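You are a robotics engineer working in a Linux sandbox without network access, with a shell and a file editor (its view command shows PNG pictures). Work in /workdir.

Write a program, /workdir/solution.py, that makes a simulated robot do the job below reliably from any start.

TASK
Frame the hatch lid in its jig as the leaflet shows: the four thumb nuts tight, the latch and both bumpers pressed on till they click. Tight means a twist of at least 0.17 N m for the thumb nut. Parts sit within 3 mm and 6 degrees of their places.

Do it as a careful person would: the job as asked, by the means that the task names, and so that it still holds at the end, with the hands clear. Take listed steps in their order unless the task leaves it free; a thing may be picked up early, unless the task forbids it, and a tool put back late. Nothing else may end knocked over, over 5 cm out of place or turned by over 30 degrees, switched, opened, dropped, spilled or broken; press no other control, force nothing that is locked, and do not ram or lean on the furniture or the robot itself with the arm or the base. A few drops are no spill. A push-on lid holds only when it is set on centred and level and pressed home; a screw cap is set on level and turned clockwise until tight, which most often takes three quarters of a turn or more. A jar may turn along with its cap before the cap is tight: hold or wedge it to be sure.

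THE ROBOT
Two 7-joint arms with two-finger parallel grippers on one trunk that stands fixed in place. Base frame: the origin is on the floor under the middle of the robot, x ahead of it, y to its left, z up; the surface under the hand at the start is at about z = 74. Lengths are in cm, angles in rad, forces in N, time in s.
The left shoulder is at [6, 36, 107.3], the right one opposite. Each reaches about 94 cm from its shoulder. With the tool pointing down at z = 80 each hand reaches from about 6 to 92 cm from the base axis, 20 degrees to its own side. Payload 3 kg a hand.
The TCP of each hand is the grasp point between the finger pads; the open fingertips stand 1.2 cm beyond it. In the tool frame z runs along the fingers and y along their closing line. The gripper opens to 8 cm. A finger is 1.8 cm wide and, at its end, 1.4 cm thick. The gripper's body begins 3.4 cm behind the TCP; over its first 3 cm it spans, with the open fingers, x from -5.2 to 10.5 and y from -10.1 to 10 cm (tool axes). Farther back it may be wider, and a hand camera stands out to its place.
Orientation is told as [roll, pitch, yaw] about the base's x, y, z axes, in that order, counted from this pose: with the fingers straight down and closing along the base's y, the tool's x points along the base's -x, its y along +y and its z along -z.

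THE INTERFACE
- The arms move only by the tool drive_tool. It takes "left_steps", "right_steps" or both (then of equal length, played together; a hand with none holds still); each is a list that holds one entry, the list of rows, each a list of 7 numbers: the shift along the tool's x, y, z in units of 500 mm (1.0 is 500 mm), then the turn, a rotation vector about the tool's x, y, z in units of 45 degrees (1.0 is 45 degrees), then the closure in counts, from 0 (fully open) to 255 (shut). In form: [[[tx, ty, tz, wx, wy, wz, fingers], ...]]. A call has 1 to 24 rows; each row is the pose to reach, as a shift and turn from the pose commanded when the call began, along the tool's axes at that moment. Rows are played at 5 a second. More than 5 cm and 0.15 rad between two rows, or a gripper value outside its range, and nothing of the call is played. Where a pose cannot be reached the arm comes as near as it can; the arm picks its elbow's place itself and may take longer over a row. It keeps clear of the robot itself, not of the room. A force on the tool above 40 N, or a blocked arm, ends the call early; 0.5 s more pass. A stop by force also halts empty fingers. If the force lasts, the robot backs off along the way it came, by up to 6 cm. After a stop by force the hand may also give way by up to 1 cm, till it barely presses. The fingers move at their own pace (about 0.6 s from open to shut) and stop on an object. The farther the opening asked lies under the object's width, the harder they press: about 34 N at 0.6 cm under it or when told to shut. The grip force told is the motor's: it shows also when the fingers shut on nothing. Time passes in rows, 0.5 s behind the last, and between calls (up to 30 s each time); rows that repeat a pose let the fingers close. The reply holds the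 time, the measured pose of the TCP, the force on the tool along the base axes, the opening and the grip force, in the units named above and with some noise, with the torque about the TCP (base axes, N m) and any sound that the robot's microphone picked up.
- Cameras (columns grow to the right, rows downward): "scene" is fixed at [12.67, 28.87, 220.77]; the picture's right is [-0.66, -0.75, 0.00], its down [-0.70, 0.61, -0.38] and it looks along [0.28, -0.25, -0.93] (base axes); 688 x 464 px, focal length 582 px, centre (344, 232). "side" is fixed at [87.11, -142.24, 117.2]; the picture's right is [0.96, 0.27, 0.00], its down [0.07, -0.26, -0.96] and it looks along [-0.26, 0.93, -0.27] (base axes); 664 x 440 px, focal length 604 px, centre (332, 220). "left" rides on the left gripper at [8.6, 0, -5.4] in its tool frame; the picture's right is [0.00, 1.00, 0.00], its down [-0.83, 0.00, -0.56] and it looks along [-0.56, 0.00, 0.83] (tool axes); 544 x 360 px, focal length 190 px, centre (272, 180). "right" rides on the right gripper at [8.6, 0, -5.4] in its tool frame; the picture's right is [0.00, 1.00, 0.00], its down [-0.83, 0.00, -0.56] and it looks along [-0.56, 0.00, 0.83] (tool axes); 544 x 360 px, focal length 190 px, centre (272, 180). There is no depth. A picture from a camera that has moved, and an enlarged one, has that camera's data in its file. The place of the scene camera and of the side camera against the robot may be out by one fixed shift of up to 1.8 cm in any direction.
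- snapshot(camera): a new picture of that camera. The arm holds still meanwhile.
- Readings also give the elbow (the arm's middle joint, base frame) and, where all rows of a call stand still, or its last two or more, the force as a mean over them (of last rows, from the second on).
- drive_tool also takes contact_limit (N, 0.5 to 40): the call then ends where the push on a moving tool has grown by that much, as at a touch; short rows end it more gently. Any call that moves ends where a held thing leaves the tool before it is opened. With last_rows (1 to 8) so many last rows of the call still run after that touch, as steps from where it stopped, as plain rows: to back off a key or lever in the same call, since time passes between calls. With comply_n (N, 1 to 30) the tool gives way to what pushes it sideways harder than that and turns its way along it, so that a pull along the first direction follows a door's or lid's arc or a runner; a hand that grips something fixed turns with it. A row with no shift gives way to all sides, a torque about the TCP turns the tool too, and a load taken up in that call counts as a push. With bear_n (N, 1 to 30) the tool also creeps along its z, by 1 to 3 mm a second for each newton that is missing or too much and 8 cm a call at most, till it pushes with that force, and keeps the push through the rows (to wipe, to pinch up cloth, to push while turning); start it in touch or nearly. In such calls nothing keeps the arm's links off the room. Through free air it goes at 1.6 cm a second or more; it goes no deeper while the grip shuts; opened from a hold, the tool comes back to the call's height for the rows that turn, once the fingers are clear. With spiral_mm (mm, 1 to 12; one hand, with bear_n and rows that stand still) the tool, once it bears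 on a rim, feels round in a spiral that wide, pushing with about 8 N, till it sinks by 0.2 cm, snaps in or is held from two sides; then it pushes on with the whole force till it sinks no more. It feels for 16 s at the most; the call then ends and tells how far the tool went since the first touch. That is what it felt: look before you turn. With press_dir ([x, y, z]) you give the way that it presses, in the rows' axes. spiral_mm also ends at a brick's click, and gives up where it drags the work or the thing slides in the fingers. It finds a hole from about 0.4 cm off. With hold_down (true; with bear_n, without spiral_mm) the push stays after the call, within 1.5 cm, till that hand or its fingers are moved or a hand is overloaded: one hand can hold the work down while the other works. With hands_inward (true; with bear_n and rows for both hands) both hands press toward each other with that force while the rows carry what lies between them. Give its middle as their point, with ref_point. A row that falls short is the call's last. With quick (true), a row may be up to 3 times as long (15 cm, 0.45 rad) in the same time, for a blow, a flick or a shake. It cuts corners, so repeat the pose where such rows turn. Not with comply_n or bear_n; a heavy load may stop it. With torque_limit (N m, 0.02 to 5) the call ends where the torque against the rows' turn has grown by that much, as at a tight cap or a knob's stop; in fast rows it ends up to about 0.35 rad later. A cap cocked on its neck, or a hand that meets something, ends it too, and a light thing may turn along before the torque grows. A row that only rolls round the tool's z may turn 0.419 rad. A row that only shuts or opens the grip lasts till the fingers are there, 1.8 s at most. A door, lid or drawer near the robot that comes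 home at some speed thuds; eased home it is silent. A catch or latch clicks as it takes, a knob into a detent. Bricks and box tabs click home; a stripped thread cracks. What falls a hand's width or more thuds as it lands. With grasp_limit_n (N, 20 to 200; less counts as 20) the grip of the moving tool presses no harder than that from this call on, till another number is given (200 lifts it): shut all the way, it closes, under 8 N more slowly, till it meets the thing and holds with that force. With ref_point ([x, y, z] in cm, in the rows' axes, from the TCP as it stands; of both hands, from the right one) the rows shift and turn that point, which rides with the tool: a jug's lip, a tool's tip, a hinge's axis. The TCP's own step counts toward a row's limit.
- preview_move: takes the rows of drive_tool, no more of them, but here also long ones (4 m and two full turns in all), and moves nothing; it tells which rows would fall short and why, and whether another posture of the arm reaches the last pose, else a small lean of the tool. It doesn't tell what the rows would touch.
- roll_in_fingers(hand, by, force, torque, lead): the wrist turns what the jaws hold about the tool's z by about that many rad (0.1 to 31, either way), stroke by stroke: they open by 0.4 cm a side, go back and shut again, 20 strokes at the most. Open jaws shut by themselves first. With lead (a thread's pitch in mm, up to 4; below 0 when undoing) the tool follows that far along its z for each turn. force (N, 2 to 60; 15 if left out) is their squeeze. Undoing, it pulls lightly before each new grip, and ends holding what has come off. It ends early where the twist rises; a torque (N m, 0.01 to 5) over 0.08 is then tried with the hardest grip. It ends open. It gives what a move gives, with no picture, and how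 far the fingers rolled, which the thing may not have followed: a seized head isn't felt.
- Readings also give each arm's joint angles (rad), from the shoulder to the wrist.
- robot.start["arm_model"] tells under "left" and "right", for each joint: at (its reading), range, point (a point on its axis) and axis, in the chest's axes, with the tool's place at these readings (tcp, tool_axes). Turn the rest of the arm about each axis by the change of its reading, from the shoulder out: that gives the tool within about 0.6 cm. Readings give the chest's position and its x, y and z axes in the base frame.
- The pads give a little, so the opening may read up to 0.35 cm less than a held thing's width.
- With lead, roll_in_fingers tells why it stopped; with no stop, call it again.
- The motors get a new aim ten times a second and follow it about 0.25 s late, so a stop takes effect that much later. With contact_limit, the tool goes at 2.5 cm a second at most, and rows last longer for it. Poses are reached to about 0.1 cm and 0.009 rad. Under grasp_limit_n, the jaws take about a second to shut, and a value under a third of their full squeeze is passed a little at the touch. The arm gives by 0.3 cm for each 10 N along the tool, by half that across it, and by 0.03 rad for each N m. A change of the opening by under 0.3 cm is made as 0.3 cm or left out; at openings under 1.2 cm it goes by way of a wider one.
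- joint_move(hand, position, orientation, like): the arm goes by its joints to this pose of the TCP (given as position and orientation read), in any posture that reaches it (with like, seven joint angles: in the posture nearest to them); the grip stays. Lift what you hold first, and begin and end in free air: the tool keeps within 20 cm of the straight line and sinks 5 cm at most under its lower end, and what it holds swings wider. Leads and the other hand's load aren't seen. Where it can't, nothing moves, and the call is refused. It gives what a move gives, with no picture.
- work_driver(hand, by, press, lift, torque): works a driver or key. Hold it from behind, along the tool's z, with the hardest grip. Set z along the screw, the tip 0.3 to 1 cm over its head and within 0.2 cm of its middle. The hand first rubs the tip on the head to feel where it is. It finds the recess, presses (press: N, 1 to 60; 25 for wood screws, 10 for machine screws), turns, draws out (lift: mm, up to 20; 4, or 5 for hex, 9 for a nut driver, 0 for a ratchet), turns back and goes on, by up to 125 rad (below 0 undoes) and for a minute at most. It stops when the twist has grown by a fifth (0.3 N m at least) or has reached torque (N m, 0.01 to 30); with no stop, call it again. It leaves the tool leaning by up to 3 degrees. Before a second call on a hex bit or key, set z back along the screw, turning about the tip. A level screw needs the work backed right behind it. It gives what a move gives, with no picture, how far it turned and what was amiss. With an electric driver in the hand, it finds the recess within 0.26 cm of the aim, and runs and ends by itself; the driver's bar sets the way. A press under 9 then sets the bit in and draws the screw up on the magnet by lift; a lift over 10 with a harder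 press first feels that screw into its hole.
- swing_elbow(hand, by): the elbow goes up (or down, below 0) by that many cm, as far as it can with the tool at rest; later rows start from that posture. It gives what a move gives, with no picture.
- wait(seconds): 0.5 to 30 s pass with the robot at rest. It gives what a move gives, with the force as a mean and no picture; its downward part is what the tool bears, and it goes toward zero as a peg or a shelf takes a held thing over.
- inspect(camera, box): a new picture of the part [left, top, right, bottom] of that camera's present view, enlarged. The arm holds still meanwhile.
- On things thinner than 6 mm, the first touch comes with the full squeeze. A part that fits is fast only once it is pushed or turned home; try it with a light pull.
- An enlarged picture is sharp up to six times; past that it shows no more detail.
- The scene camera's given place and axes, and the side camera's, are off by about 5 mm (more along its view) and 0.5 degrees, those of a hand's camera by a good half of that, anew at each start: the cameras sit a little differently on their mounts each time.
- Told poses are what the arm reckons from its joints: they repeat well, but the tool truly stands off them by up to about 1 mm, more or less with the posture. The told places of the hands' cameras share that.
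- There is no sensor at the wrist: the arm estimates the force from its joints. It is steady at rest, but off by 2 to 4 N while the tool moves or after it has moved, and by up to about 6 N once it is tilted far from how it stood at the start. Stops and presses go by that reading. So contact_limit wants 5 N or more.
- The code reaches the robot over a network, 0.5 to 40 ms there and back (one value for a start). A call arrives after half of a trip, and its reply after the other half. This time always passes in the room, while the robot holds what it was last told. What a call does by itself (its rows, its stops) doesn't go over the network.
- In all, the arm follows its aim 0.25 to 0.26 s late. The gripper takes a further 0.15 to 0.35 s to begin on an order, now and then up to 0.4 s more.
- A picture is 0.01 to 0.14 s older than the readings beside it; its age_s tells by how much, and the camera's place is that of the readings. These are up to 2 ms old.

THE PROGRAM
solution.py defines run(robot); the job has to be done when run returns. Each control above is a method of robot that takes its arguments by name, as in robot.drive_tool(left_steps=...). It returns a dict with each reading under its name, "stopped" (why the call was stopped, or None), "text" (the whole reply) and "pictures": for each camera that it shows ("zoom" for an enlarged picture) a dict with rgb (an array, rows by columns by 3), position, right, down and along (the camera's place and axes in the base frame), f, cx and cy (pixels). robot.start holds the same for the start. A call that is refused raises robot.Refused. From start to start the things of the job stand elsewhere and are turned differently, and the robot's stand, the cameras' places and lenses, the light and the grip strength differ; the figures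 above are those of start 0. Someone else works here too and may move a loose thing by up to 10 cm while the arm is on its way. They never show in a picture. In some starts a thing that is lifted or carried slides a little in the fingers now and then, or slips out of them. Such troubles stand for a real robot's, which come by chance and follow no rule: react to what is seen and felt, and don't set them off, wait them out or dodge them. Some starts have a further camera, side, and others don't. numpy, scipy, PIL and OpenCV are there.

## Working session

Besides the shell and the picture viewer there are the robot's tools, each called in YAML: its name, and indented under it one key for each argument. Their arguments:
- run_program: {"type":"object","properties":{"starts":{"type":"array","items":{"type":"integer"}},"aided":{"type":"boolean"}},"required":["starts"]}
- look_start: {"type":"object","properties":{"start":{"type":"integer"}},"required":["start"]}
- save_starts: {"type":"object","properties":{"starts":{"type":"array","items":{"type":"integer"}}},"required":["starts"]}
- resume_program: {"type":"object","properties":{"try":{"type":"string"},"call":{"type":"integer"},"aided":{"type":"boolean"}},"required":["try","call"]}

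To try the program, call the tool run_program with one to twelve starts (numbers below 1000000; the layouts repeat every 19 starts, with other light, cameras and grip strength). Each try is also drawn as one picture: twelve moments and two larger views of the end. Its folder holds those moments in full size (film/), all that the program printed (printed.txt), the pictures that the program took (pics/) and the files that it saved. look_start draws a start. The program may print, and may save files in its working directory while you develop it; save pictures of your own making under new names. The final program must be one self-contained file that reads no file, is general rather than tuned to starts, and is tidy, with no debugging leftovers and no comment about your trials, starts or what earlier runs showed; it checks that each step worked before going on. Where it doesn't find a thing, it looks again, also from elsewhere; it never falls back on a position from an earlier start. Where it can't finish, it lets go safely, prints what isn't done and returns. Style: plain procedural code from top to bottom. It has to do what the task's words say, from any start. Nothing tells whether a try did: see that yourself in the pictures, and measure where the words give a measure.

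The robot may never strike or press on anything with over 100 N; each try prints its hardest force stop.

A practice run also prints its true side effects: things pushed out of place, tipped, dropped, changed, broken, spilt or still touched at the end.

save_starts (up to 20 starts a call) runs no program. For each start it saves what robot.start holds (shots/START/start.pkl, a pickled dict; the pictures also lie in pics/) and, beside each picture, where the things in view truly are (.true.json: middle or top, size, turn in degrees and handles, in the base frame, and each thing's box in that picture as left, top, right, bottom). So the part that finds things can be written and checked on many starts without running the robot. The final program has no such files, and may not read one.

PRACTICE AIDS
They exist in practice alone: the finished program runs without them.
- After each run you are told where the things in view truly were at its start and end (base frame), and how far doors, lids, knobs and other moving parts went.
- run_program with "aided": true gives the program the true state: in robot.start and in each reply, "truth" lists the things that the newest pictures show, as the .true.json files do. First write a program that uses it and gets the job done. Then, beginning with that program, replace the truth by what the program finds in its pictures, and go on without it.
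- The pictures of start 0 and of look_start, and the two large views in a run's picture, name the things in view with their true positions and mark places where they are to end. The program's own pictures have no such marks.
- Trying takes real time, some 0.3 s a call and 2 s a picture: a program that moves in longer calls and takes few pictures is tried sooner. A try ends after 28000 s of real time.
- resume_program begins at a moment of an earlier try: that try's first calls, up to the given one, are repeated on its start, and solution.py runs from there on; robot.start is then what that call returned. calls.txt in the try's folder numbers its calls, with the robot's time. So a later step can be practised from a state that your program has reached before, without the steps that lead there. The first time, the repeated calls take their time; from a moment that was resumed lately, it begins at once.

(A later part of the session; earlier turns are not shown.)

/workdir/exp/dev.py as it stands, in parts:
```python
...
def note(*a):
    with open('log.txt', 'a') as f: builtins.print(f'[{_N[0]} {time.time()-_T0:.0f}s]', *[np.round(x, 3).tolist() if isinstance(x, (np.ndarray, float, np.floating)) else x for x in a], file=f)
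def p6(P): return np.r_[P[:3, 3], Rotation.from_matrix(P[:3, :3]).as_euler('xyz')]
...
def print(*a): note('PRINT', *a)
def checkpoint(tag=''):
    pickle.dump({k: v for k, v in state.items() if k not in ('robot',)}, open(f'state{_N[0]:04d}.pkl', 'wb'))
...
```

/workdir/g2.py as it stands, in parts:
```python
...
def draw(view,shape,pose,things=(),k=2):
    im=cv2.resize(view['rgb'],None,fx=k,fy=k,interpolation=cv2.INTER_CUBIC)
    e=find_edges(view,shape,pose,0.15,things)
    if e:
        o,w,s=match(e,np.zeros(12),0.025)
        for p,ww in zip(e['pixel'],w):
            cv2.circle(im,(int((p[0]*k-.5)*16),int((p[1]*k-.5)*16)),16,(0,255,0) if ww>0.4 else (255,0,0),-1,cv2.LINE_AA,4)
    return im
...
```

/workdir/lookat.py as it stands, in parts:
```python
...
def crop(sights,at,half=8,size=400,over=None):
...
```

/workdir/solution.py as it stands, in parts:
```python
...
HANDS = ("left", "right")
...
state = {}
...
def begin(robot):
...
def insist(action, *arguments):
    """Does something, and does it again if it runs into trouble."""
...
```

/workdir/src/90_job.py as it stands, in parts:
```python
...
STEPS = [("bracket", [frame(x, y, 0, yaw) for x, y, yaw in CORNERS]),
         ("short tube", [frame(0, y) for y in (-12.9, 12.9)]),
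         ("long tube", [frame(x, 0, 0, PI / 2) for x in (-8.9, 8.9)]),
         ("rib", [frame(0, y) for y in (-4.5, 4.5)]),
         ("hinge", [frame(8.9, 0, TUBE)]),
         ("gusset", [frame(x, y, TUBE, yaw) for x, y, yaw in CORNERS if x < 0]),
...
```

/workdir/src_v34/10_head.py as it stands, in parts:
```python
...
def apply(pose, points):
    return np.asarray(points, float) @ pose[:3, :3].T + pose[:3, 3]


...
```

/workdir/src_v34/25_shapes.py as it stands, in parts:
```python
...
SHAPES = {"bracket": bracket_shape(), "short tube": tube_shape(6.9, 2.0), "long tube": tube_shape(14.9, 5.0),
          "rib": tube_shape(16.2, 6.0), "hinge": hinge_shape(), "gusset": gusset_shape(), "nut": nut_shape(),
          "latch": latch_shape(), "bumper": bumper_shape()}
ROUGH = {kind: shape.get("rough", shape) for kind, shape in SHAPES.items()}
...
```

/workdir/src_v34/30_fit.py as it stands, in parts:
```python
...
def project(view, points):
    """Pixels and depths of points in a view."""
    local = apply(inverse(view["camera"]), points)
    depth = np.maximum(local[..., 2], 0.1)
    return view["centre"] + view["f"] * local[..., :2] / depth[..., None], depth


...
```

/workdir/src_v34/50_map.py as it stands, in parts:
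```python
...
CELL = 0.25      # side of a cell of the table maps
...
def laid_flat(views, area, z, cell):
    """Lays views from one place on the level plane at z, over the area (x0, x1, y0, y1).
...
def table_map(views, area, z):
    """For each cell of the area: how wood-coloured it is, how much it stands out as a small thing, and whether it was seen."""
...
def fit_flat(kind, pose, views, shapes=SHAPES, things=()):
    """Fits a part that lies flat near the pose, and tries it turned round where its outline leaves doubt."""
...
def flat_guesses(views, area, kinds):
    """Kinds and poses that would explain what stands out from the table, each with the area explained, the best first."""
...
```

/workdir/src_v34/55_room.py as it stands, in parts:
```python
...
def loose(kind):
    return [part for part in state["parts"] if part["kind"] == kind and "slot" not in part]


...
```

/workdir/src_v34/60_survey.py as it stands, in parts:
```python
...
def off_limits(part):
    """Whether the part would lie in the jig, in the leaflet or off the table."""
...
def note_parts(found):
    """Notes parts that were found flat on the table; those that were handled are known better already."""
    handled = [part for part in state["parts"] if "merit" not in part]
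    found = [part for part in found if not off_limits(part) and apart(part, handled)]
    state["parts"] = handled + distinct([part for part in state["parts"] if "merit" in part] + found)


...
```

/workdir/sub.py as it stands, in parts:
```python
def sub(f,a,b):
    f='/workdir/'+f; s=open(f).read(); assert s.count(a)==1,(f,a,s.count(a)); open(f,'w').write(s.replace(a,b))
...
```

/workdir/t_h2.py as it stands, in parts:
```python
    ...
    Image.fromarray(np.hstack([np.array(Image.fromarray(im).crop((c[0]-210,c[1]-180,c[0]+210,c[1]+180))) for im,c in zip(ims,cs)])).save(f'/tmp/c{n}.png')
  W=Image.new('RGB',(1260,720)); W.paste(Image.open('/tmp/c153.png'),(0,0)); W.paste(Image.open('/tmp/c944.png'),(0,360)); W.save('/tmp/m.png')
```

```bash
cd /workdir; grep -c slipped runs/034*/printed.txt | tr '\n' ' '; echo; for d in runs/034*; do echo "$d $(awk '{print $4}' $d/calls.txt | sort | uniq -c | tr -s ' ' | tr '\n' ' ')"; done; python3 - <<'E'
import re
L=[l.split() for l in open('/workdir/runs/034_start133/calls.txt') if l[0].isdigit()]
s=''.join({'drive_tool':'d','inspect':'i','snapshot':'s','joint_move':'J','swing_elbow':'e','roll_in_fingers':'R','preview_move':'p','wait':'w'}.get(l[3].strip(':,'),'?') for l in L)
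for k in range(0,len(s),100): print(k,L[k][1],s[k:k+100])
E
ls runs/034_start133/pics | wc -l;  ls runs/034_start133/pics | head -5; ls runs/034_start133/film; python3 -c "
from PIL import Image; print(Image.open('/workdir/runs/034_start133/film.png').size)"
```

```text
runs/034_start100/printed.txt:1 runs/034_start101/printed.txt:4 runs/034_start102/printed.txt:1 runs/034_start128/printed.txt:0 runs/034_start129/printed.txt:1 runs/034_start131/printed.txt:0 runs/034_start132/printed.txt:0 runs/034_start133/printed.txt:0 runs/034_start134/printed.txt:2 runs/034_start96/printed.txt:1 runs/034_start97/printed.txt:3 runs/034_start98/printed.txt:0 
runs/034_start100  574 drive_tool  337 inspect  13 joint_move  4 roll_in_fingers  13 swing_elbow 
runs/034_start101  601 drive_tool  390 inspect  9 joint_move  5 roll_in_fingers  24 swing_elbow 
runs/034_start102  573 drive_tool  337 inspect  11 joint_move  4 roll_in_fingers  23 swing_elbow 
runs/034_start128  600 drive_tool  341 inspect  13 joint_move  4 roll_in_fingers  22 swing_elbow 
runs/034_start129  543 drive_tool  320 inspect  13 joint_move  4 roll_in_fingers  18 swing_elbow 
runs/034_start131  552 drive_tool  314 inspect  9 joint_move  6 roll_in_fingers  14 swing_elbow 
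runs/034_start132  534 drive_tool  309 inspect  9 joint_move  4 roll_in_fingers  17 swing_elbow 
runs/034_start133  617 drive_tool  595 inspect  29 joint_move  4 roll_in_fingers  25 swing_elbow 
runs/034_start134  607 drive_tool  384 inspect  19 joint_move  5 roll_in_fingers  15 swing_elbow 
runs/034_start96  550 drive_tool  334 inspect  11 joint_move  4 roll_in_fingers  14 swing_elbow 
runs/034_start97  619 drive_tool  377 inspect  15 joint_move  4 roll_in_fingers  22 swing_elbow 
runs/034_start98  550 drive_tool  292 inspect  10 joint_move  4 roll_in_fingers  15 swing_elbow 
0 1.4 dJdiiiidiiiidiiiidiideiiiiediiiiddiiiidiiiidiiiidiiiidJdeiiiidiiiidiideiiiiediiiiddiiiidiiiidJdidddd
100 112.9 ideiiidddddiddiididdddidiiiddiddiididdddiddiidddiddiidJdiiiidiiiidiiiidJdiiiideiiiideiiiidJdiiiidiii
200 278.2 idiiiiddiddddJdiiiidiiiidiiiidJdiiiidiiiidiiiidJdiiiidiiiidiiiidJdiiiidiiiidiiiidJdiiiideiiiideiiiid
300 551.6 JdeiddddiediiddiddiidJdiddddiddeiiiiiddddddiddiiiiiddJdiiiidiiiidiiiiddiiiidiiiidiiiidJdiiiideiiiide
400 703.2 iiiidJdiiiidiiiidiiiidJdiiiidiiiideiiiieddJdiiiidiiiidiiiidJdiiiidiiiidiiiidJdiiiidiiiidiiiidJdiiiid
500 935.8 eiiiideiiiiedJdiiiidiiiidiiiidiiiidiiiidiiiidJdiiiidiiiidiiiidiiiidiiiidiiiidJdiiiidiiiidiiiiddiiiid
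600 1157.0 iiiidiiiidJdiiiidiiiideiiiididdddiddiiiiidddiddiiiiidJddiiddddiidiiiiiidddiiddiiidiiddddiiddiiiiiidd
700 1280.7 ddiiddiiiiidiiddddiiddeiiiiiiddddddiiddiiiiidiidddddiideiiiiiidddddiiddiiiiidiiddddiiiiiidiiiiiiiidd
800 1352.2 dddddddiiiiiiddiiidJdiddddiiddeiiiiiiddddiiddiiiiididdddiiddiiiiiiddiiddiiiiidJdiddddidiiddddddddddd
900 1440.8 ddddddddddddddddddddddddddddddddddddddddddddddddddddRddiiididdddiddeiidddddddddddddddddddddddddddddd
1000 1615.0 ddddddddddddddddddddddddddddddddddRddiiididdddidiiiddddddddddddddddddddddddddddddddddddddddddddddddd
1100 1777.7 dddddddddddddRddiiididdddiddiiiddddddddddddddddddddddddddddddddddddddddddddddddddddddddddRddiiididdd
1200 1971.0 didiiiddidddddiiididdddidiiiiidddddddiiiiididdddidiiiiiddddddddiiiiidJ
1198
000_left.json
000_left.png
000_right.json
000_right.png
000_scene.json
00_0s.png
01_46s.png
02_91s.png
03_134s.png
04_218s.png
05_418s.png
06_653s.png
07_927s.png
08_1313s.png
09_1538s.png
10_1797s.png
11_2039s.png
(1280, 1000)
```

View /workdir/runs/034_start133/film.png

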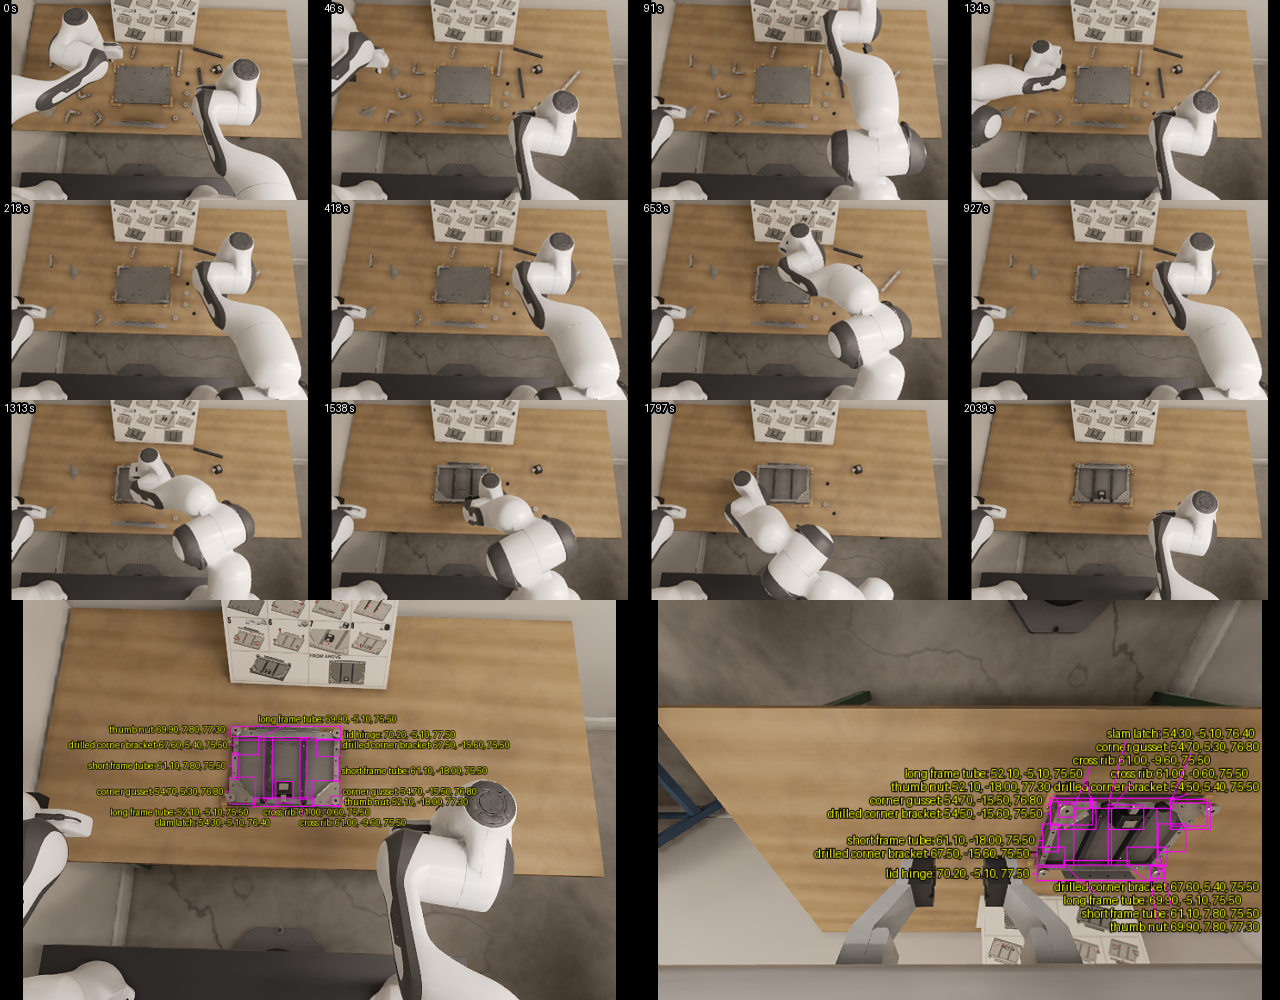

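```bash
cd /workdir && cp solution.py solution_v34_clean.py && cat > exp/short.py <<'E'

def run(robot):
    begin(robot)
    insist(locate_lid)
    for hand in HANDS:
        insist(calibrate, hand)
        note('MOUNT', hand, p6(state['mount'][hand]), p6(state['lid']))
        insist(survey, hand)
    note('PARTS', [(p['kind'], p6(p['pose'])[[0, 1, 2]].round(1).tolist(), round(p['share'], 2)) for p in state['parts']])
    checkpoint()
_fp = find_parts; _S = [0]
def find_parts(views, area):
    out = _fp(views, area); _S[0] += 1
    pickle.dump(([{k: v for k, v in w.items() if k != 'tones'} for w in views], area, {k: v for k, v in state.items() if k != 'robot'}), open(f'find{_S[0]:02d}.pkl', 'wb'))
    note('FOUND', _S[0], [(p['kind'], p6(p['pose'])[[0, 1]].round().tolist(), round(p['share'], 2)) for p in out])
    return out
E
./build.sh exp/dev.py exp/short.py; cat src/50_map.py src/60_survey.py
```

```text
# ------------------------------------------------------------------ finding things on the table

CELL = 0.25      # side of a cell of the table maps
SYMMETRY = {"short tube": 2, "long tube": 2, "rib": 2, "nut": 0, "bumper": 0}    # like turns; 0: round


def hand_mask(view):
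    """1 where the picture is free of the hand."""
    free = np.ones(view["rgb"].shape[:2], np.uint8)
    for shape, pose in view["hand"]:
        for corners in shape["corners"]:
            hull = cv2.convexHull(np.clip(project(view, apply(pose, corners))[0], -9000, 9000).astype(np.int32))
            cv2.fillConvexPoly(free, hull, 0)
    return cv2.erode(free, np.ones((5, 5)), borderValue=0)


def laid_flat(views, area, z, cell):
    """Lays views from one place on the level plane at z, over the area (x0, x1, y0, y1).

    Gives for each cell its three tones and how much brighter it is than its surroundings, and whether it was seen.
    """
    x, y = np.meshgrid(np.arange(area[0], area[1], cell), np.arange(area[2], area[3], cell), indexing="ij")
    points = np.dstack([x, y, np.full(x.shape, z)])
    total, count = np.zeros(x.shape + (4,), np.float32), np.zeros(x.shape, np.float32)
    for view in views:
        pixel = (project(view, points)[0] - 0.5).astype(np.float32)
        seen = cv2.remap(hand_mask(view), pixel, None, cv2.INTER_NEAREST) > 0
        if seen.any():
            tone = cv2.remap(tones(view), pixel, None, cv2.INTER_LINEAR, borderMode=cv2.BORDER_REFLECT)
            usual = cv2.medianBlur((tone[..., 0] * 44).astype(np.uint8), 33) / 44
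            total += seen[..., None] * np.dstack([tone, tone[..., 0] - usual])
            count += seen
    return total / np.maximum(count, 1)[..., None], count > 0


def table_map(views, area, z):
    """For each cell of the area: how wood-coloured it is, how much it stands out as a small thing, and whether it was seen."""
    tone, seen = laid_flat(views, area, z, CELL)
    warmth, glare = tone[..., 1].copy(), tone[..., 3]
    wood = cv2.morphologyEx(warmth, cv2.MORPH_CLOSE, cv2.getStructuringElement(cv2.MORPH_ELLIPSE, (25, 25)))
    stands_out = np.clip((wood - warmth + 0.5 * np.maximum(glare - 0.1, 0) - 0.07) / 0.16, 0, 1) * seen
    return warmth, np.float32(stands_out), seen


def stencil(outline, yaw, margin=0.0, radius=0.0):
    """The turned outline, grown by margin, as a square picture round its origin that spans at least radius."""
    corners = np.array(outline) @ frame(yaw=yaw)[:2, :2].T
    half = int(max(np.linalg.norm(corners, axis=1).max() + 3.5, radius) / CELL)
    out = np.zeros((2 * half + 1,) * 2, np.uint8)
    cv2.fillPoly(out, [np.rint((corners[:, ::-1] / CELL + half) * 16).astype(np.int32)], 1, shift=4)
    return np.float32(ndimage.distance_transform_edt(out == 0) * CELL <= margin) if margin else np.float32(out)


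def slide(layer, kernel):
    return cv2.filter2D(layer, -1, kernel, borderType=cv2.BORDER_CONSTANT)


def spots(stands_out, kind):
    """Cells and turns at which the kind's outline fits things that stand out, each with the area that it explains."""
    outline, turns = SHAPES[kind]["face"], SYMMETRY.get(kind, 1)
    size = np.ptp(outline, axis=0).max()
    yaws = np.arange(0, 2 * PI / turns, min(0.9 / size, 0.2)) if turns else [0.0]
    best, best_yaw = np.full(stands_out.shape, -1.0, np.float32), np.zeros(stands_out.shape)
    for yaw in yaws:
        inner = stencil(outline, yaw)
        score = slide(stands_out, (inner - (stencil(outline, yaw, 1.2) - stencil(outline, yaw, 0.4))) / inner.sum())
        best, best_yaw = np.maximum(best, score), np.where(score > best, yaw, best_yaw)
    peaks = np.argwhere((best > 0.3) & (best == ndimage.maximum_filter(best, 9)))
    return [((best[i, j] - 0.3) * inner.sum(), i, j, best_yaw[i, j]) for i, j in peaks]


def footprint(kind, pose):
    """Points that cover the part's outline, on the table."""
    inner = stencil(SHAPES[kind]["face"], 0.0)
    return apply(pose, np.c_[(np.argwhere(inner[::2, ::2] > 0) * 2 - len(inner) // 2) * CELL, [0] * int(inner[::2, ::2].sum())])[:, :2]


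def gap(a, b):
    """The least distance between two sets of points."""
    return float(np.linalg.norm(a[:, None] - b[None], axis=2).min())


def fit_flat(kind, pose, views, shapes=SHAPES, things=()):
    """Fits a part that lies flat near the pose, and tries it turned round where its outline leaves doubt."""
    turn = 0.9 / np.ptp(SHAPES[kind]["face"], axis=0).max() if SYMMETRY.get(kind, 1) else 0
    yaws = {"hinge": (0, PI), "latch": (0, PI / 2, PI, -PI / 2)}.get(kind, (0,))
    fits = [fit(shapes[kind], pose @ frame(yaw=yaw), views, (0.7, 0.7, 0, 0, 0, turn), (1, 1, 0.04, 0, 0, turn), things)
            for yaw in yaws]
    best, share, count = max(fits, key=lambda found: found[1])
    return raised(best, pose[2, 3] - best[2, 3]), share, count


def flat_guesses(views, area, kinds):
    """Kinds and poses that would explain what stands out from the table, each with the area explained, the best first."""
    table, eye = state["table"], views[0]["camera"][:3, 3]
    stands_out = table_map(views, area, table + 1.0)[1]
    guesses = []
    for kind in kinds:
        for explained, i, j, yaw in spots(stands_out, kind):
            seen = np.array([area[0] + i * CELL, area[2] + j * CELL]) - eye[:2]
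            x, y = eye[:2] + seen * (eye[2] - table - SHAPES[kind]["face_z"]) / (eye[2] - table - 1.0)
            guesses.append((explained, kind, frame(x, y, table, yaw)))
    return sorted(guesses, key=lambda guess: -guess[0])


def find_parts(views, area):
    """The parts that lie on the table in the area, as seen in views from one place."""
    parts, sure = [], []
    for explained, kind, pose in flat_guesses(views, area, SHAPES):
        points = footprint(kind, pose)
        if any(explained < 0.6 * more and gap(points, other) < 0.3 for more, other in sure):
            continue
        pose, share, count = fit_flat(kind, pose, views)
        if share > (0.34 if kind == "nut" else 0.45) and count > 30:
            parts.append(dict(kind=kind, pose=pose, share=share, merit=(share - 0.33) * explained ** 0.5))
            if share > 0.6:
                sure.append((explained, points))
    return distinct(parts)


def apart(part, others):
    points = footprint(part["kind"], part["pose"])
    return all(gap(points, footprint(other["kind"], other["pose"])) > 0.4 for other in others)


def distinct(parts):
    """Of parts that overlap, the best one."""
    kept = []
    for part in sorted(parts, key=lambda part: -part["merit"]):
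        if apart(part, kept):
            kept.append(part)
    return kept


def find_lid(views, area):
    """The pose of the lid, a grey sheet amid the wood, and the share of its edges that were found."""
    warmth, _, seen = table_map(views, area, state["table"] + LID_TOP)
    warmth = np.float32(np.where(seen, warmth, np.median(warmth[seen])))
    best = (-1.0, None)
    for yaw in np.arange(-PI / 2, PI / 2, 0.06):
        inner = stencil(LID["face"], yaw)
        band = stencil(LID["face"], yaw, 2.5) - inner
        rim = inner - cv2.erode(inner, np.ones((17, 17)))
        score = slide(warmth, band / band.sum() - rim / rim.sum())
        i, j = np.unravel_index(score.argmax(), score.shape)
        if score[i, j] > best[0]:
            best = (score[i, j], frame(area[0] + i * CELL, area[2] + j * CELL, state["table"] + LID_TOP, yaw))
    return fit(LID, best[1], views, (0.7, 0.7, 1.0, 0, 0, 0.04), (1, 1, 1, 0, 0, 0.1))[:2]


def find_leaflet(views, lid):
    """The pose of the leaflet, whose white foot stands on the wood behind the lid; None if it isn't seen."""
    area = (lid[0, 3] + 8, lid[0, 3] + 50, lid[1, 3] - 50, lid[1, 3] + 50)
    warmth, _, seen = table_map(views, area, state["table"])
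    warmth = np.float32(np.where(seen, warmth - np.percentile(warmth[seen], 80), -0.1))
    best = (0.12, None)
    for yaw in np.arange(-0.7, 0.7, 0.025):
        sheet, front, back = (stencil(outline, yaw, radius=30) for outline in (
            rectangle(0.3, 3, -21, 21), rectangle(-2.5, 2, -25, 25), rectangle(-0.3, 3, -22.5, 22.5)))
        band = np.maximum(front - back, 0)
        score = slide(warmth, band / band.sum() - sheet / sheet.sum())
        i, j = np.unravel_index(score.argmax(), score.shape)
        if score[i, j] > best[0]:
            best = (score[i, j], frame(area[0] + i * CELL, area[2] + j * CELL, state["table"], yaw))
    if best[1] is not None:
        return fit(LEAFLET, best[1], views, (0, 2, 0, 0, 0, 0), (0, 1, 0, 0, 0, 0))[0]


# ------------------------------------------------------------------ looking round

def look_down(hand, x, y, height, pitch, area):
    """Brings the camera over a place, or as near as it gets; gives views of the area."""
    pose = tool_at(x, y, state["table"] + height, 0, pitch)
    pose[:3, 3] -= pose[:3, :3] @ state["mount"][hand][:3, 3]
    choose_opening(hand, 8)
    travel(hand, within_reach(hand, pose))
    return views_of(hand, grid(*area, state["table"], 5), 2.6)


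def locate_lid():
    """Finds the lid, and with it the table's height."""
    for hand, x, y in (("left", 56, 6), ("left", 42, 6), ("right", 64, -8), ("right", 50, -25), ("left", 50, 30)):
        area = (x - 18, x + 32, y - 32, y + 32)
        views = look_down(hand, x, y, 40, 0.2, area)
        guess = state["table"]
        for state["table"] in guess + np.array([0.0, -2, 2, -4, 4]):
            pose, share = find_lid(views, area)
            if share > 0.48:
                state.update(lid=pose, table=pose[2, 3] - LID_TOP)
                return
        state["table"] = guess
    raise Trouble("the lid was not found")


def aimed_at(hand, point, turn, pitch, distance):
    """The tool pose at which the camera looks at the point from that distance."""
    pose = from_polar(hand, [*to_polar(hand, tool_at(*point))[:3], turn, pitch, 0])
    pose[:3, 3] = point - pose[:3, :3] @ apply(state["mount"][hand], (0, 0, distance))
    return pose


def reconcile(hand, sights, search):
    """Corrects the lid's pose and the camera's place on the hand so that the sights agree; tells how many do."""
    lid = state["lid"]
    fits = [fit(LID, lid, views, (search, search, search, 0, 0, search / 30), (1, 1, 1, 0.05, 0.05, 0.05)) for views in sights]
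    least = max(0.4, 0.75 * max(share for _, share, _ in fits))
    good = [(views[0]["camera"], seen) for views, (seen, share, _) in zip(sights, fits) if share > least]

    def misses(steps):
        out = [between(lid @ nudge(steps[:6]), camera @ nudge(steps[6:]) @ inverse(camera) @ seen) for camera, seen in good]
        return np.r_[np.ravel(out * np.array([1, 1, 1, 10, 10, 10])), steps[:6] * (0.1, 0.1, 0.1, 10, 10, 1),
                     steps[6:] * (0.1, 0.1, 0.1, 5, 5, 5)]

    if good:
        steps = least_squares(misses, np.zeros(12), loss="soft_l1", f_scale=0.05).x
        state["lid"] = level(lid @ nudge(steps[:6]))
        state["table"] = state["lid"][2, 3] - LID_TOP
        state["mount_error"][hand] = state["mount_error"][hand] @ nudge(steps[6:])
        for view in sum(sights, []):
            view["camera"] = view["camera"] @ nudge(steps[6:])
    return len(good)


def calibrate(hand):
    """Finds how the camera truly sits on the hand, from the lid as seen from several sides."""
    sights, maps = [], height_maps()
    for distance in (24, 29, 20):
        for number, turn in enumerate(SIDE[hand] * np.array([2.1, 1.0, -0.2, -1.2, -2.1])):
            pitches = (0.3, 0.15, 0, -0.3)[::(-1) ** number]
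            poses = np.array([aimed_at(hand, state["lid"][:3, 3], turn, pitch, distance) for pitch in pitches])
            for pose in poses[np.isfinite(effort(hand, poses, 8, maps))][:1]:
                travel(hand, pose)
                sights.append(views_of(hand, apply(state["lid"], LID["points"]), 2.6))
        if sights and reconcile(hand, sights, 0.7) and reconcile(hand, sights, 0.35) >= 3:
            return
    raise Trouble(f"the {hand} camera did not make out the lid")


def at_the_brink(points):
    """Whether the middle of the points lies on the table's edge, which looks like a part's, or beyond it."""
    row, column = cells(points.mean(0)[:2] - (0.8, 0))
    wood = state["bare"].sum(1)
    return wood[row] < 0.3 * wood.max() or not state["bare"][:, column].any()


def off_limits(part):
    """Whether the part would lie in the jig, in the leaflet or off the table."""
    points = np.c_[footprint(part["kind"], part["pose"]), np.zeros(len(footprint(part["kind"], part["pose"])))]
    inside = (np.abs(apply(inverse(state["lid"]), points)[:, :2]) < (12, 16)).all(1)
    if state["leaflet"] is not None:
        x, y, _ = apply(inverse(state["leaflet"]), points).T
        inside |= (x > -1.2) & (np.abs(y) < 22)
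    return inside.mean() > 0.2 or at_the_brink(points)


def note_parts(found):
    """Notes parts that were found flat on the table; those that were handled are known better already."""
    handled = [part for part in state["parts"] if "merit" not in part]
    found = [part for part in found if not off_limits(part) and apart(part, handled)]
    state["parts"] = handled + distinct([part for part in state["parts"] if "merit" in part] + found)


def note_wood(views, area):
    """Notes where the table is bare in the area."""
    warmth, stands_out, seen = table_map(views, area, state["table"])
    wood = seen & (stands_out < 0.5) & (warmth > np.percentile(warmth[seen], 80) - 0.2)
    places = np.moveaxis(np.indices(wood.shape), 0, -1) * CELL + (area[0], area[2])
    state["bare"][cells(places[wood])] = True


def survey(hand):
    """Looks over the hand's side of the table for the parts; the left one also finds the leaflet and the wall."""
    x, y = state["lid"][:2, 3]
    far, near = (x + 1, 0.05, (x - 6, x + 36)), (x - 12, 0.3, (x - 28, x + 8))
    stations = [(0, far), (0, near), (35, near), (35, far)] if hand == "left" else [(-35, far), (-35, near)]
    for aside, (ahead, pitch, span) in stations:
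        area = (*span, y + aside - 30, y + aside + 30)
        views = look_down(hand, ahead, y + aside, 39, pitch, area)
        if state["leaflet"] is None and span is far[2]:
            state["leaflet"] = find_leaflet(views, state["lid"])
        note_wood(views, area)
        note_parts(find_parts(views, area))
    if hand == "left":
        wood = state["bare"].sum(0)
        state["wall"] = MAP_CORNER[1] + CELL * np.flatnonzero(wood > 0.3 * wood.max())[-1]
```

run_program:
  starts: [133]

```text
start 133: the program ran to its end; ended at 106 s after 92 calls; force stops 0; side effects: none; picture: runs/035_start133/film.png
truly, at the start (base frame, cm): drilled corner bracket middle [42.8, 17.5, 74.6], turned 45.0 degrees; drilled corner bracket middle [56.0, 24.6, 74.6], turned -70.0 degrees; drilled corner bracket middle [43.1, 28.6, 74.6], turned 169.0 degrees; drilled corner bracket middle [68.9, 18.1, 74.6], turned -94.0 degrees; long frame tube middle [73.5, -24.0, 74.6], turned 174.0 degrees; short frame tube middle [72.7, 43.8, 74.6], turned -173.0 degrees; cross rib middle [80.0, -39.0, 74.6], turned -106.0 degrees; corner gusset middle [46.2, 41.8, 74.6], turned -21.0 degrees; long frame tube middle [64.4, -60.5, 74.6], turned -41.0 degrees; short frame tube middle [78.9, 0.6, 74.6], turned 166.0 degrees; cross rib middle [62.9, -35.0, 74.6], turned -173.0 degrees; corner gusset middle [66.8, 32.2, 74.6], turned 59.0 degrees; lid hinge middle [40.5, -4.0, 75.3], turned -92.0 degrees; slam latch middle [70.1, -42.9, 75.4], turned -162.0 degrees; thumb nut middle [56.8, -27.6, 74.9], turned 58.0 degrees; thumb nut middle [50.9, -26.9, 74.9], turned 117.0 degrees
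truly, at the end (base frame, cm): drilled corner bracket middle [42.8, 17.5, 74.6], turned 45.0 degrees; drilled corner bracket middle [56.0, 24.6, 74.6], turned -70.0 degrees; drilled corner bracket middle [43.1, 28.6, 74.6], turned 169.0 degrees; drilled corner bracket middle [68.9, 18.1, 74.6], turned -94.0 degrees; long frame tube middle [73.5, -24.0, 74.6], turned 174.0 degrees; short frame tube middle [72.7, 43.8, 74.6], turned -173.0 degrees; cross rib middle [80.0, -39.0, 74.6], turned -106.0 degrees; corner gusset middle [46.2, 41.8, 74.6], turned -21.0 degrees; long frame tube middle [64.4, -60.5, 74.6], turned -41.0 degrees; short frame tube middle [78.9, 0.6, 74.6], turned 166.0 degrees; cross rib middle [62.9, -35.0, 74.6], turned -173.0 degrees; corner gusset middle [66.8, 32.2, 74.6], turned 59.0 degrees; lid hinge middle [40.5, -4.0, 75.3], turned -92.0 degrees; slam latch middle [70.1, -42.9, 75.4], turned -162.0 degrees; thumb nut middle [56.8, -27.6, 74.9], turned 58.0 degrees; thumb nut middle [50.9, -26.9, 74.9], turned 117.0 degrees
```

```bash
cd /workdir && grep -E 'MOUNT|FOUND|PARTS|PRINT' runs/035_start133/log.txt | sed "s/'//g; s/\.0\b//g" | cut -c1-900; cat > t_x.py <<'E'
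from t_h2 import *
rows=[]
for n in (1,2,3,4):
    views,area,st=pickle.load(open(f'runs/035_start133/find{n:02d}.pkl','rb')); state.update(st)
    tone,seen=laid_flat(views,area,state['table']+1,CELL)
    w,so,_=table_map(views,area,state['table']+1)
    g=lambda a:np.repeat(np.uint8(np.clip(a,0,1)*255)[::-1,::-1,None],3,2)
    rows.append(np.hstack([g((np.exp(tone[...,0])-12)/200),g(w),g(so)]))
im=Image.fromarray(np.vstack(rows)); im=im.resize((im.width*3//2,im.height*3//2)); im.save('/tmp/m.png')
st=pickle.load(open(sorted(glob.glob('runs/035_start133/state*'))[-1],'rb')); print(p6(st['leaflet']),st['wall'])
E
python3 t_x.py
```

```text
[32 20s] MOUNT left [8.5, -0.05, -5.47, -0.596, 0, 1.571] [61, -4.961, 74.857, 0, 0, 0.002]
[38 33s] FOUND 1 [(rib, [63, -35], 0.67), (long tube, [74, -24], 0.49), (bracket, [67, 21], 0.51), (nut, [57, -28], 0.53), (long tube, [85, -23], 0.45), (bumper, [62, -28], 0.61)]
[43 44s] FOUND 2 [(hinge, [40, -4], 0.71), (long tube, [62, -34], 0.57), (bumper, [47, -31], 0.6), (bumper, [62, -28], 0.57), (nut, [44, -22], 0.41), (nut, [51, -27], 0.41), (nut, [57, -28], 0.37)]
[48 58s] FOUND 3 [(gusset, [43, 40], 0.77), (gusset, [68, 29], 0.78), (bracket, [53, 26], 0.52), (bracket, [46, 30], 0.48), (bracket, [67, 21], 0.46)]
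[53 74s] FOUND 4 [(gusset, [68, 29], 0.78), (short tube, [79, 1], 0.45)]
[81 98s] MOUNT right [8.64, 0.06, -5.5, -0.596, 0, 1.571] [60.997, -5.01, 74.841, 0, 0, 0]
[87 107s] FOUND 5 [(rib, [80, -39], 0.88), (long tube, [73, -24], 0.87), (rib, [63, -35], 0.84), (latch, [70, -44], 0.85), (long tube, [64, -60], 0.7), (nut, [57, -28], 0.69), (bumper, [62, -28], 0.78), (rib, [84, -19], 0.48)]
[92 115s] FOUND 6 [(rib, [63, -35], 0.78), (long tube, [64, -60], 0.5), (nut, [44, -22], 0.67), (nut, [51, -27], 0.64), (bumper, [47, -31], 0.81), (bumper, [62, -28], 0.73), (nut, [57, -28], 0.61), (nut, [49, -42], 0.54), (nut, [40, -18], 0.35)]
[92 115s] PRINT surveyed wall 62.76 {bracket: [0.52, 0.51, 0.48], short tube: [0.45]}
[92 115s] PARTS [(rib, [79.9, -39, 73.9], 0.88), (hinge, [40.2, -4, 74], 0.71), (long tube, [73.4, -24, 73.9], 0.87), (rib, [62.9, -35.1, 73.9], 0.84), (gusset, [67.5, 28.8, 74], 0.78), (gusset, [42.9, 40.3, 74], 0.77), (latch, [70.3, -43.9, 73.9], 0.85), (long tube, [64.4, -60.5, 73.9], 0.7), (bracket, [52.9, 26.1, 74], 0.52), (bracket, [66.7, 20.7, 74], 0.51), (nut, [56.7, -27.6, 73.9], 0.69), (nut, [43.7, -22, 73.9], 0.67), (bumper, [62.2, -28.1, 73.9], 0.78), (nut, [50.9, -27, 73.9], 0.64), (bumper, [46.6, -31.3, 73.9], 0.81), (bracket, [45.9, 30.4, 74], 0.48), (nut, [48.8, -41.8, 73.9], 0.54), (short tube, [78.8, 0.8, 74], 0.45)]
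[85.25, -10.25, 73.96, 0.0, 0.0, 0.0] 57.75
```

View /tmp/m.png

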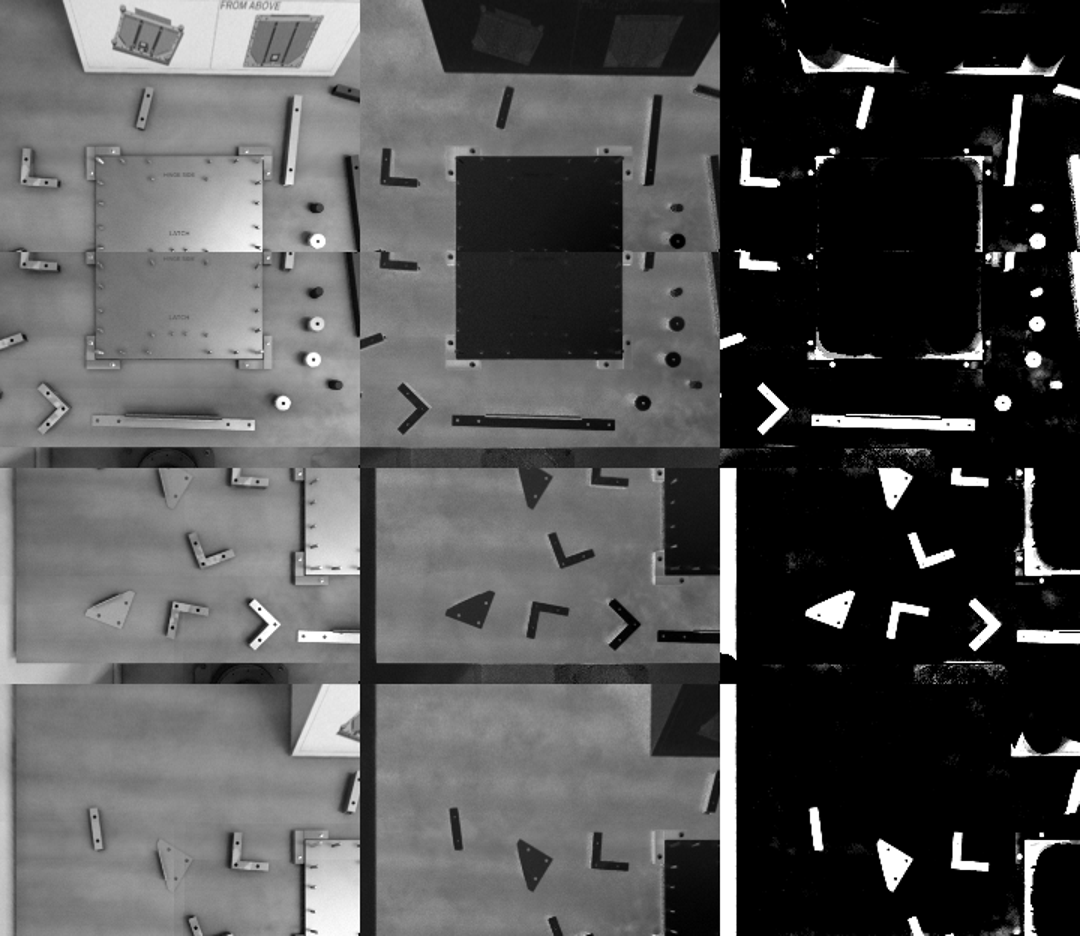

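```bash
cd /workdir && sed -n 153,200p src/40_motion.py; cat > t_x.py <<'E'
from t_h2 import *
ims=[]
for n,kinds in ((4,('short tube','bracket')),(3,('bracket',)),(1,('short tube','long tube')),(5,('long tube',))):
    views,area,st=pickle.load(open(f'runs/035_start133/find{n:02d}.pkl','rb')); state.update(st)
    for kind in kinds:
        for ex,k,pose in flat_guesses(views,area,[kind])[:3 if n==3 else 1]:
            p,share,count=fit_flat(k,pose,views); r=fit_flat(k,pose,views,ROUGH)
            print(n,k,round(ex),p6(p),round(share,2),count,'rough',round(r[1],2))
            c=apply(p,SHAPES[k]['points']).mean(0); v=min(views,key=lambda v:np.abs((project(v,c)[0]-(272,180))/(272,180)).max()); q=project(v,c)[0]*3
            ims.append(np.array(Image.fromarray(draw(v,SHAPES[k],p,k=3)).crop((q[0]-160,q[1]-160,q[0]+160,q[1]+160))))
ims=[cv2.resize(i,(320,320)) for i in ims]; ims+=[ims[0]*0]*(-len(ims)%4)
Image.fromarray(np.vstack([np.hstack(ims[i:i+4]) for i in range(0,len(ims),4)])).save('/tmp/m.png')
E
python3 t_x.py; grep -h surveyed runs/02[2-9]*/log.txt runs/03*/log.txt | grep -v '{}' | cut -c1-150
```

```text
# ------------------------------------------------------------------ the hand cameras

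def camera_pose(picture):
    pose = np.eye(4)
    pose[:3, :3] = Rotation.from_matrix(np.array([picture["right"], picture["down"], picture["along"]]).T).as_matrix()
    pose[:3, 3] = picture["position"]
    return pose


def take(hand, box):
    """An enlarged picture of a box of the hand's camera, as a view with the camera's corrected pose."""
    picture = call("inspect", camera=hand, box=[float(edge) for edge in box])["pictures"]["zoom"]
    told = camera_pose(picture)
    return dict(rgb=picture["rgb"], f=picture["f"], centre=np.array([picture["cx"], picture["cy"]]),
                camera=told @ state["mount_error"][hand], hand=[(hand_shape(width(hand)), tool(hand))])


def views_of(hand, points, zoom=1.0):
    """Views that cover the points, enlarged at least zoom times."""
    lens = state["lens"][hand]
    size = lens["size"]
    pixel, depth = project(dict(lens, camera=tool(hand) @ state["mount"][hand] @ state["mount_error"][hand]), points)
    pixel = np.clip(pixel[depth > 1], 0, size)
    if not len(pixel):
        return []
    low, extent = pixel.min(0), np.ptp(pixel, axis=0) + 1
    tiles = np.ceil(extent / size * zoom - 0.1).clip(1).astype(int)
    box = size * np.clip((extent / tiles / size).max() * 1.06, 1 / 6, 1)
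    views = []
    for tile in itertools.product(*map(range, tiles)):
        corner = np.clip(low + (np.array(tile) + 0.5) * extent / tiles - box / 2, 0, size - box)
        views.append(take(hand, [*corner, *(corner + box)]))
    return views


def begin(robot):
    start = robot.start
    state.update(robot=robot, readings={name: value for name, value in start.items() if name != "pictures"},
                 aim={}, closure={}, shoulder={}, mount={}, mount_error={}, lens={}, held={}, heard="", setbacks=0,
                 working=None, lost_at={}, table=74.0, wall=np.inf, lid=None, leaflet=None, parts=[], bare=np.zeros(MAP_SIZE, bool))
    for hand in HANDS:
        picture = start["pictures"][hand] if hand in start["pictures"] else call("snapshot", camera=hand)["pictures"][hand]
        state["aim"][hand], state["closure"][hand] = tool(hand), 0.0
        state["shoulder"][hand] = np.array(start["chest position"]) + start["arm_model"][hand]["point"][1]
        state["mount"][hand] = inverse(tool(hand)) @ camera_pose(picture)
        state["mount_error"][hand] = np.eye(4)
        state["lens"][hand] = dict(f=picture["f"], centre=np.array([picture["cx"], picture["cy"]]),
                                   size=np.array(picture["rgb"].shape[1::-1], float))
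4 short tube 110 [72.64, 43.74, 73.96, 0.0, -0.0, 0.13] 0.43 215 rough 0.55
4 bracket 174 [66.72, 20.75, 73.96, 0.0, 0.0, -1.64] 0.43 267 rough 0.43
3 bracket 186 [42.82, 14.09, 73.96, -0.0, -0.0, 0.79] 0.44 215 rough 0.44
3 bracket 178 [52.92, 26.06, 73.96, -0.0, -0.0, -1.22] 0.52 188 rough 0.52
3 bracket 161 [45.87, 30.41, 73.96, -0.0, -0.0, 2.94] 0.48 247 rough 0.48
1 short tube 113 [78.95, 0.63, 73.96, -0.0, -0.0, 2.9] 0.43 134 rough 0.53
1 long tube 251 [73.51, -23.95, 73.96, 0.0, -0.0, 3.04] 0.49 293 rough 0.58
5 long tube 267 [64.4, -60.5, 73.94, 0.0, 0.0, 2.42] 0.7 277 rough 0.77
[89 127s] PRINT surveyed wall 62.694 {'bracket': [0.51, 0.48, 0.47]}
[92 115s] PRINT surveyed wall 62.76 {'bracket': [0.52, 0.51, 0.48], 'short tube': [0.45]}
```

View /tmp/m.png

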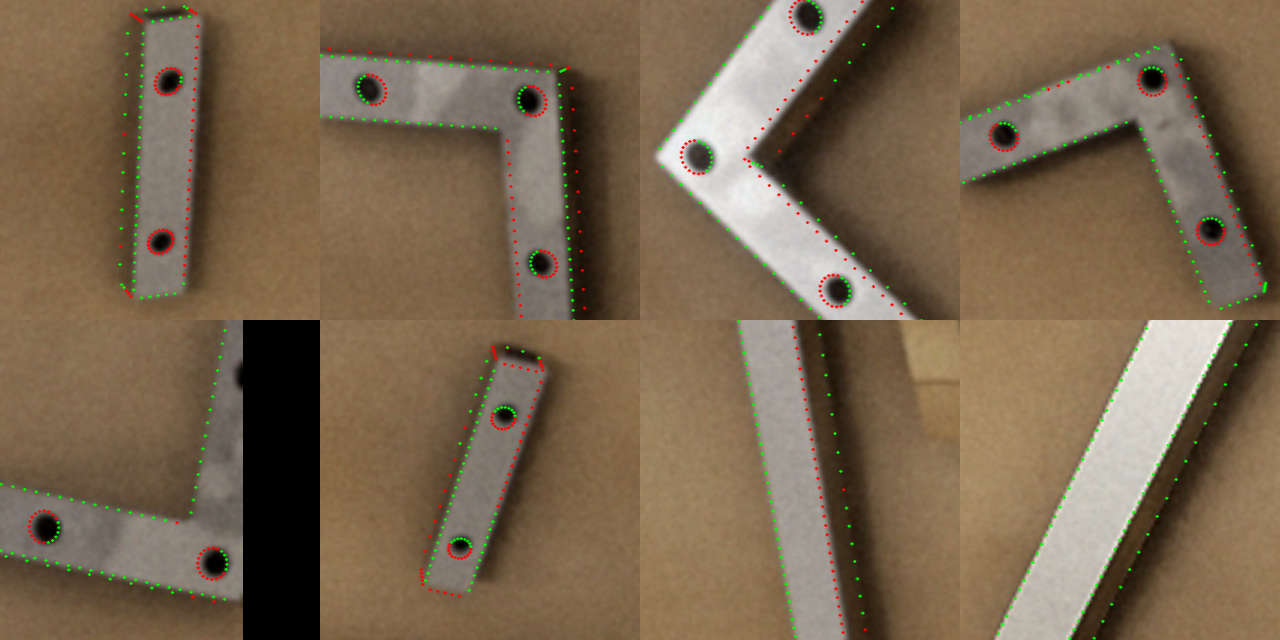

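```bash
cd /workdir; cat t_det.py; python3 - <<'E'
from sub import *
sub('src/50_map.py','0.34 if kind == "nut" else 0.45','0.34 if kind == "nut" else 0.38')
E
cat > t_x.py <<'E'
from t_h2 import *
parts=[]
for n in range(1,7):
    views,area,st=pickle.load(open(f'runs/035_start133/find{n:02d}.pkl','rb')); state.update(st,parts=parts)
    f=find_parts(views,area); note_parts(f); parts=state['parts']; print(n,[(p['kind'],p6(p['pose'])[:2],round(p['share'],2),bool(off_limits(p))) for p in f if p['share']<.45 and p['kind']!='nut'])
print({k:[round(p['share'],2) for p in loose(k)] for k,s in STEPS})
E
python3 t_x.py
```

```text
from off import *
state['table']=74.0
ORI={'bracket':(2.365,2.365,0),'gusset':(2.5,2.5,0),'hinge':(.2,0,-90),'latch':(-.95,0,-90)}
NAME={'drilled corner bracket':'bracket','long frame tube':'long tube','short frame tube':'short tube','cross rib':'rib','corner gusset':'gusset','lid hinge':'hinge','slam latch':'latch','thumb nut':'nut'}
res={}
for s in map(int,sys.argv[1:]):
    V=survey_views(s); t=time.time(); parts=[]; lids=[]
    for k in range(0,36,6):
        W=V[k:k+6]; e=W[0]['camera'][:3,3]; area=(e[0]-22,e[0]+28,e[1]-34,e[1]+34)
        parts+=find_parts(W,area,SHAPES)
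        if k<12: lids.append(find_lid(W,area))
    parts=distinct(parts); lid,q=max(lids,key=lambda l:l[1]); res[s]=(lid,parts)
    from collections import Counter
    miss=[];used=set()
    for T in truth(s):
        k=NAME[T['name']]; o=ORI.get(k,(0,0,0)); ok=False
        for i,p in enumerate(parts):
            if p['kind']==k and length(apply(p['pose'],[o[0],o[1],0])[:2]-T['centre'][:2])<1.2: ok=True; used.add(i)
        if not ok and T['centre'][0]<82: miss.append((k,T['centre'][:2]))
    print(s,round(time.time()-t),lid[:3,3].round(1),round(np.degrees(heading(lid))),[round(l[1],2) for l in lids],'miss',miss,'minq',round(min(parts[i]['share'] for i in used),2),'rest',[(p['kind'],*p['pose'][:2,3].round().astype(int).tolist(),round(p['share'],2)) for i,p in enumerate(parts) if i not in used])
    pickle.dump(res,open(f'/tmp/det{sys.argv[1]}.pkl','wb'))
1 [('rib', [84.76, -22.18], 0.45, True), ('short tube', [78.95, 0.63], 0.43, False)]
2 [('bracket', [42.7, 14.19], 0.43, False), ('bracket', [66.59, 20.55], 0.43, False), ('short tube', [51.67, -15.29], 0.4, True)]
3 [('bracket', [42.82, 14.09], 0.44, False), ('latch', [52.9, 8.55], 0.42, True), ('short tube', [51.7, 2.7], 0.42, True)]
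4 [('bracket', [66.72, 20.75], 0.43, False), ('short tube', [72.64, 43.74], 0.43, False), ('short tube', [54.74, 26.7], 0.45, False)]
5 []
6 [('long tube', [40.0, -11.14], 0.44, False), ('gusset', [50.15, -19.61], 0.38, True), ('short tube', [67.95, -23.46], 0.39, False)]
{'bracket': [0.52, 0.51, 0.48, 0.44], 'short tube': [0.45, 0.43], 'long tube': [0.87, 0.7], 'rib': [0.88, 0.84], 'hinge': [0.71], 'gusset': [0.78, 0.77], 'nut': [0.69, 0.67, 0.64, 0.54], 'latch': [0.85], 'bumper': [0.78, 0.81]}
```

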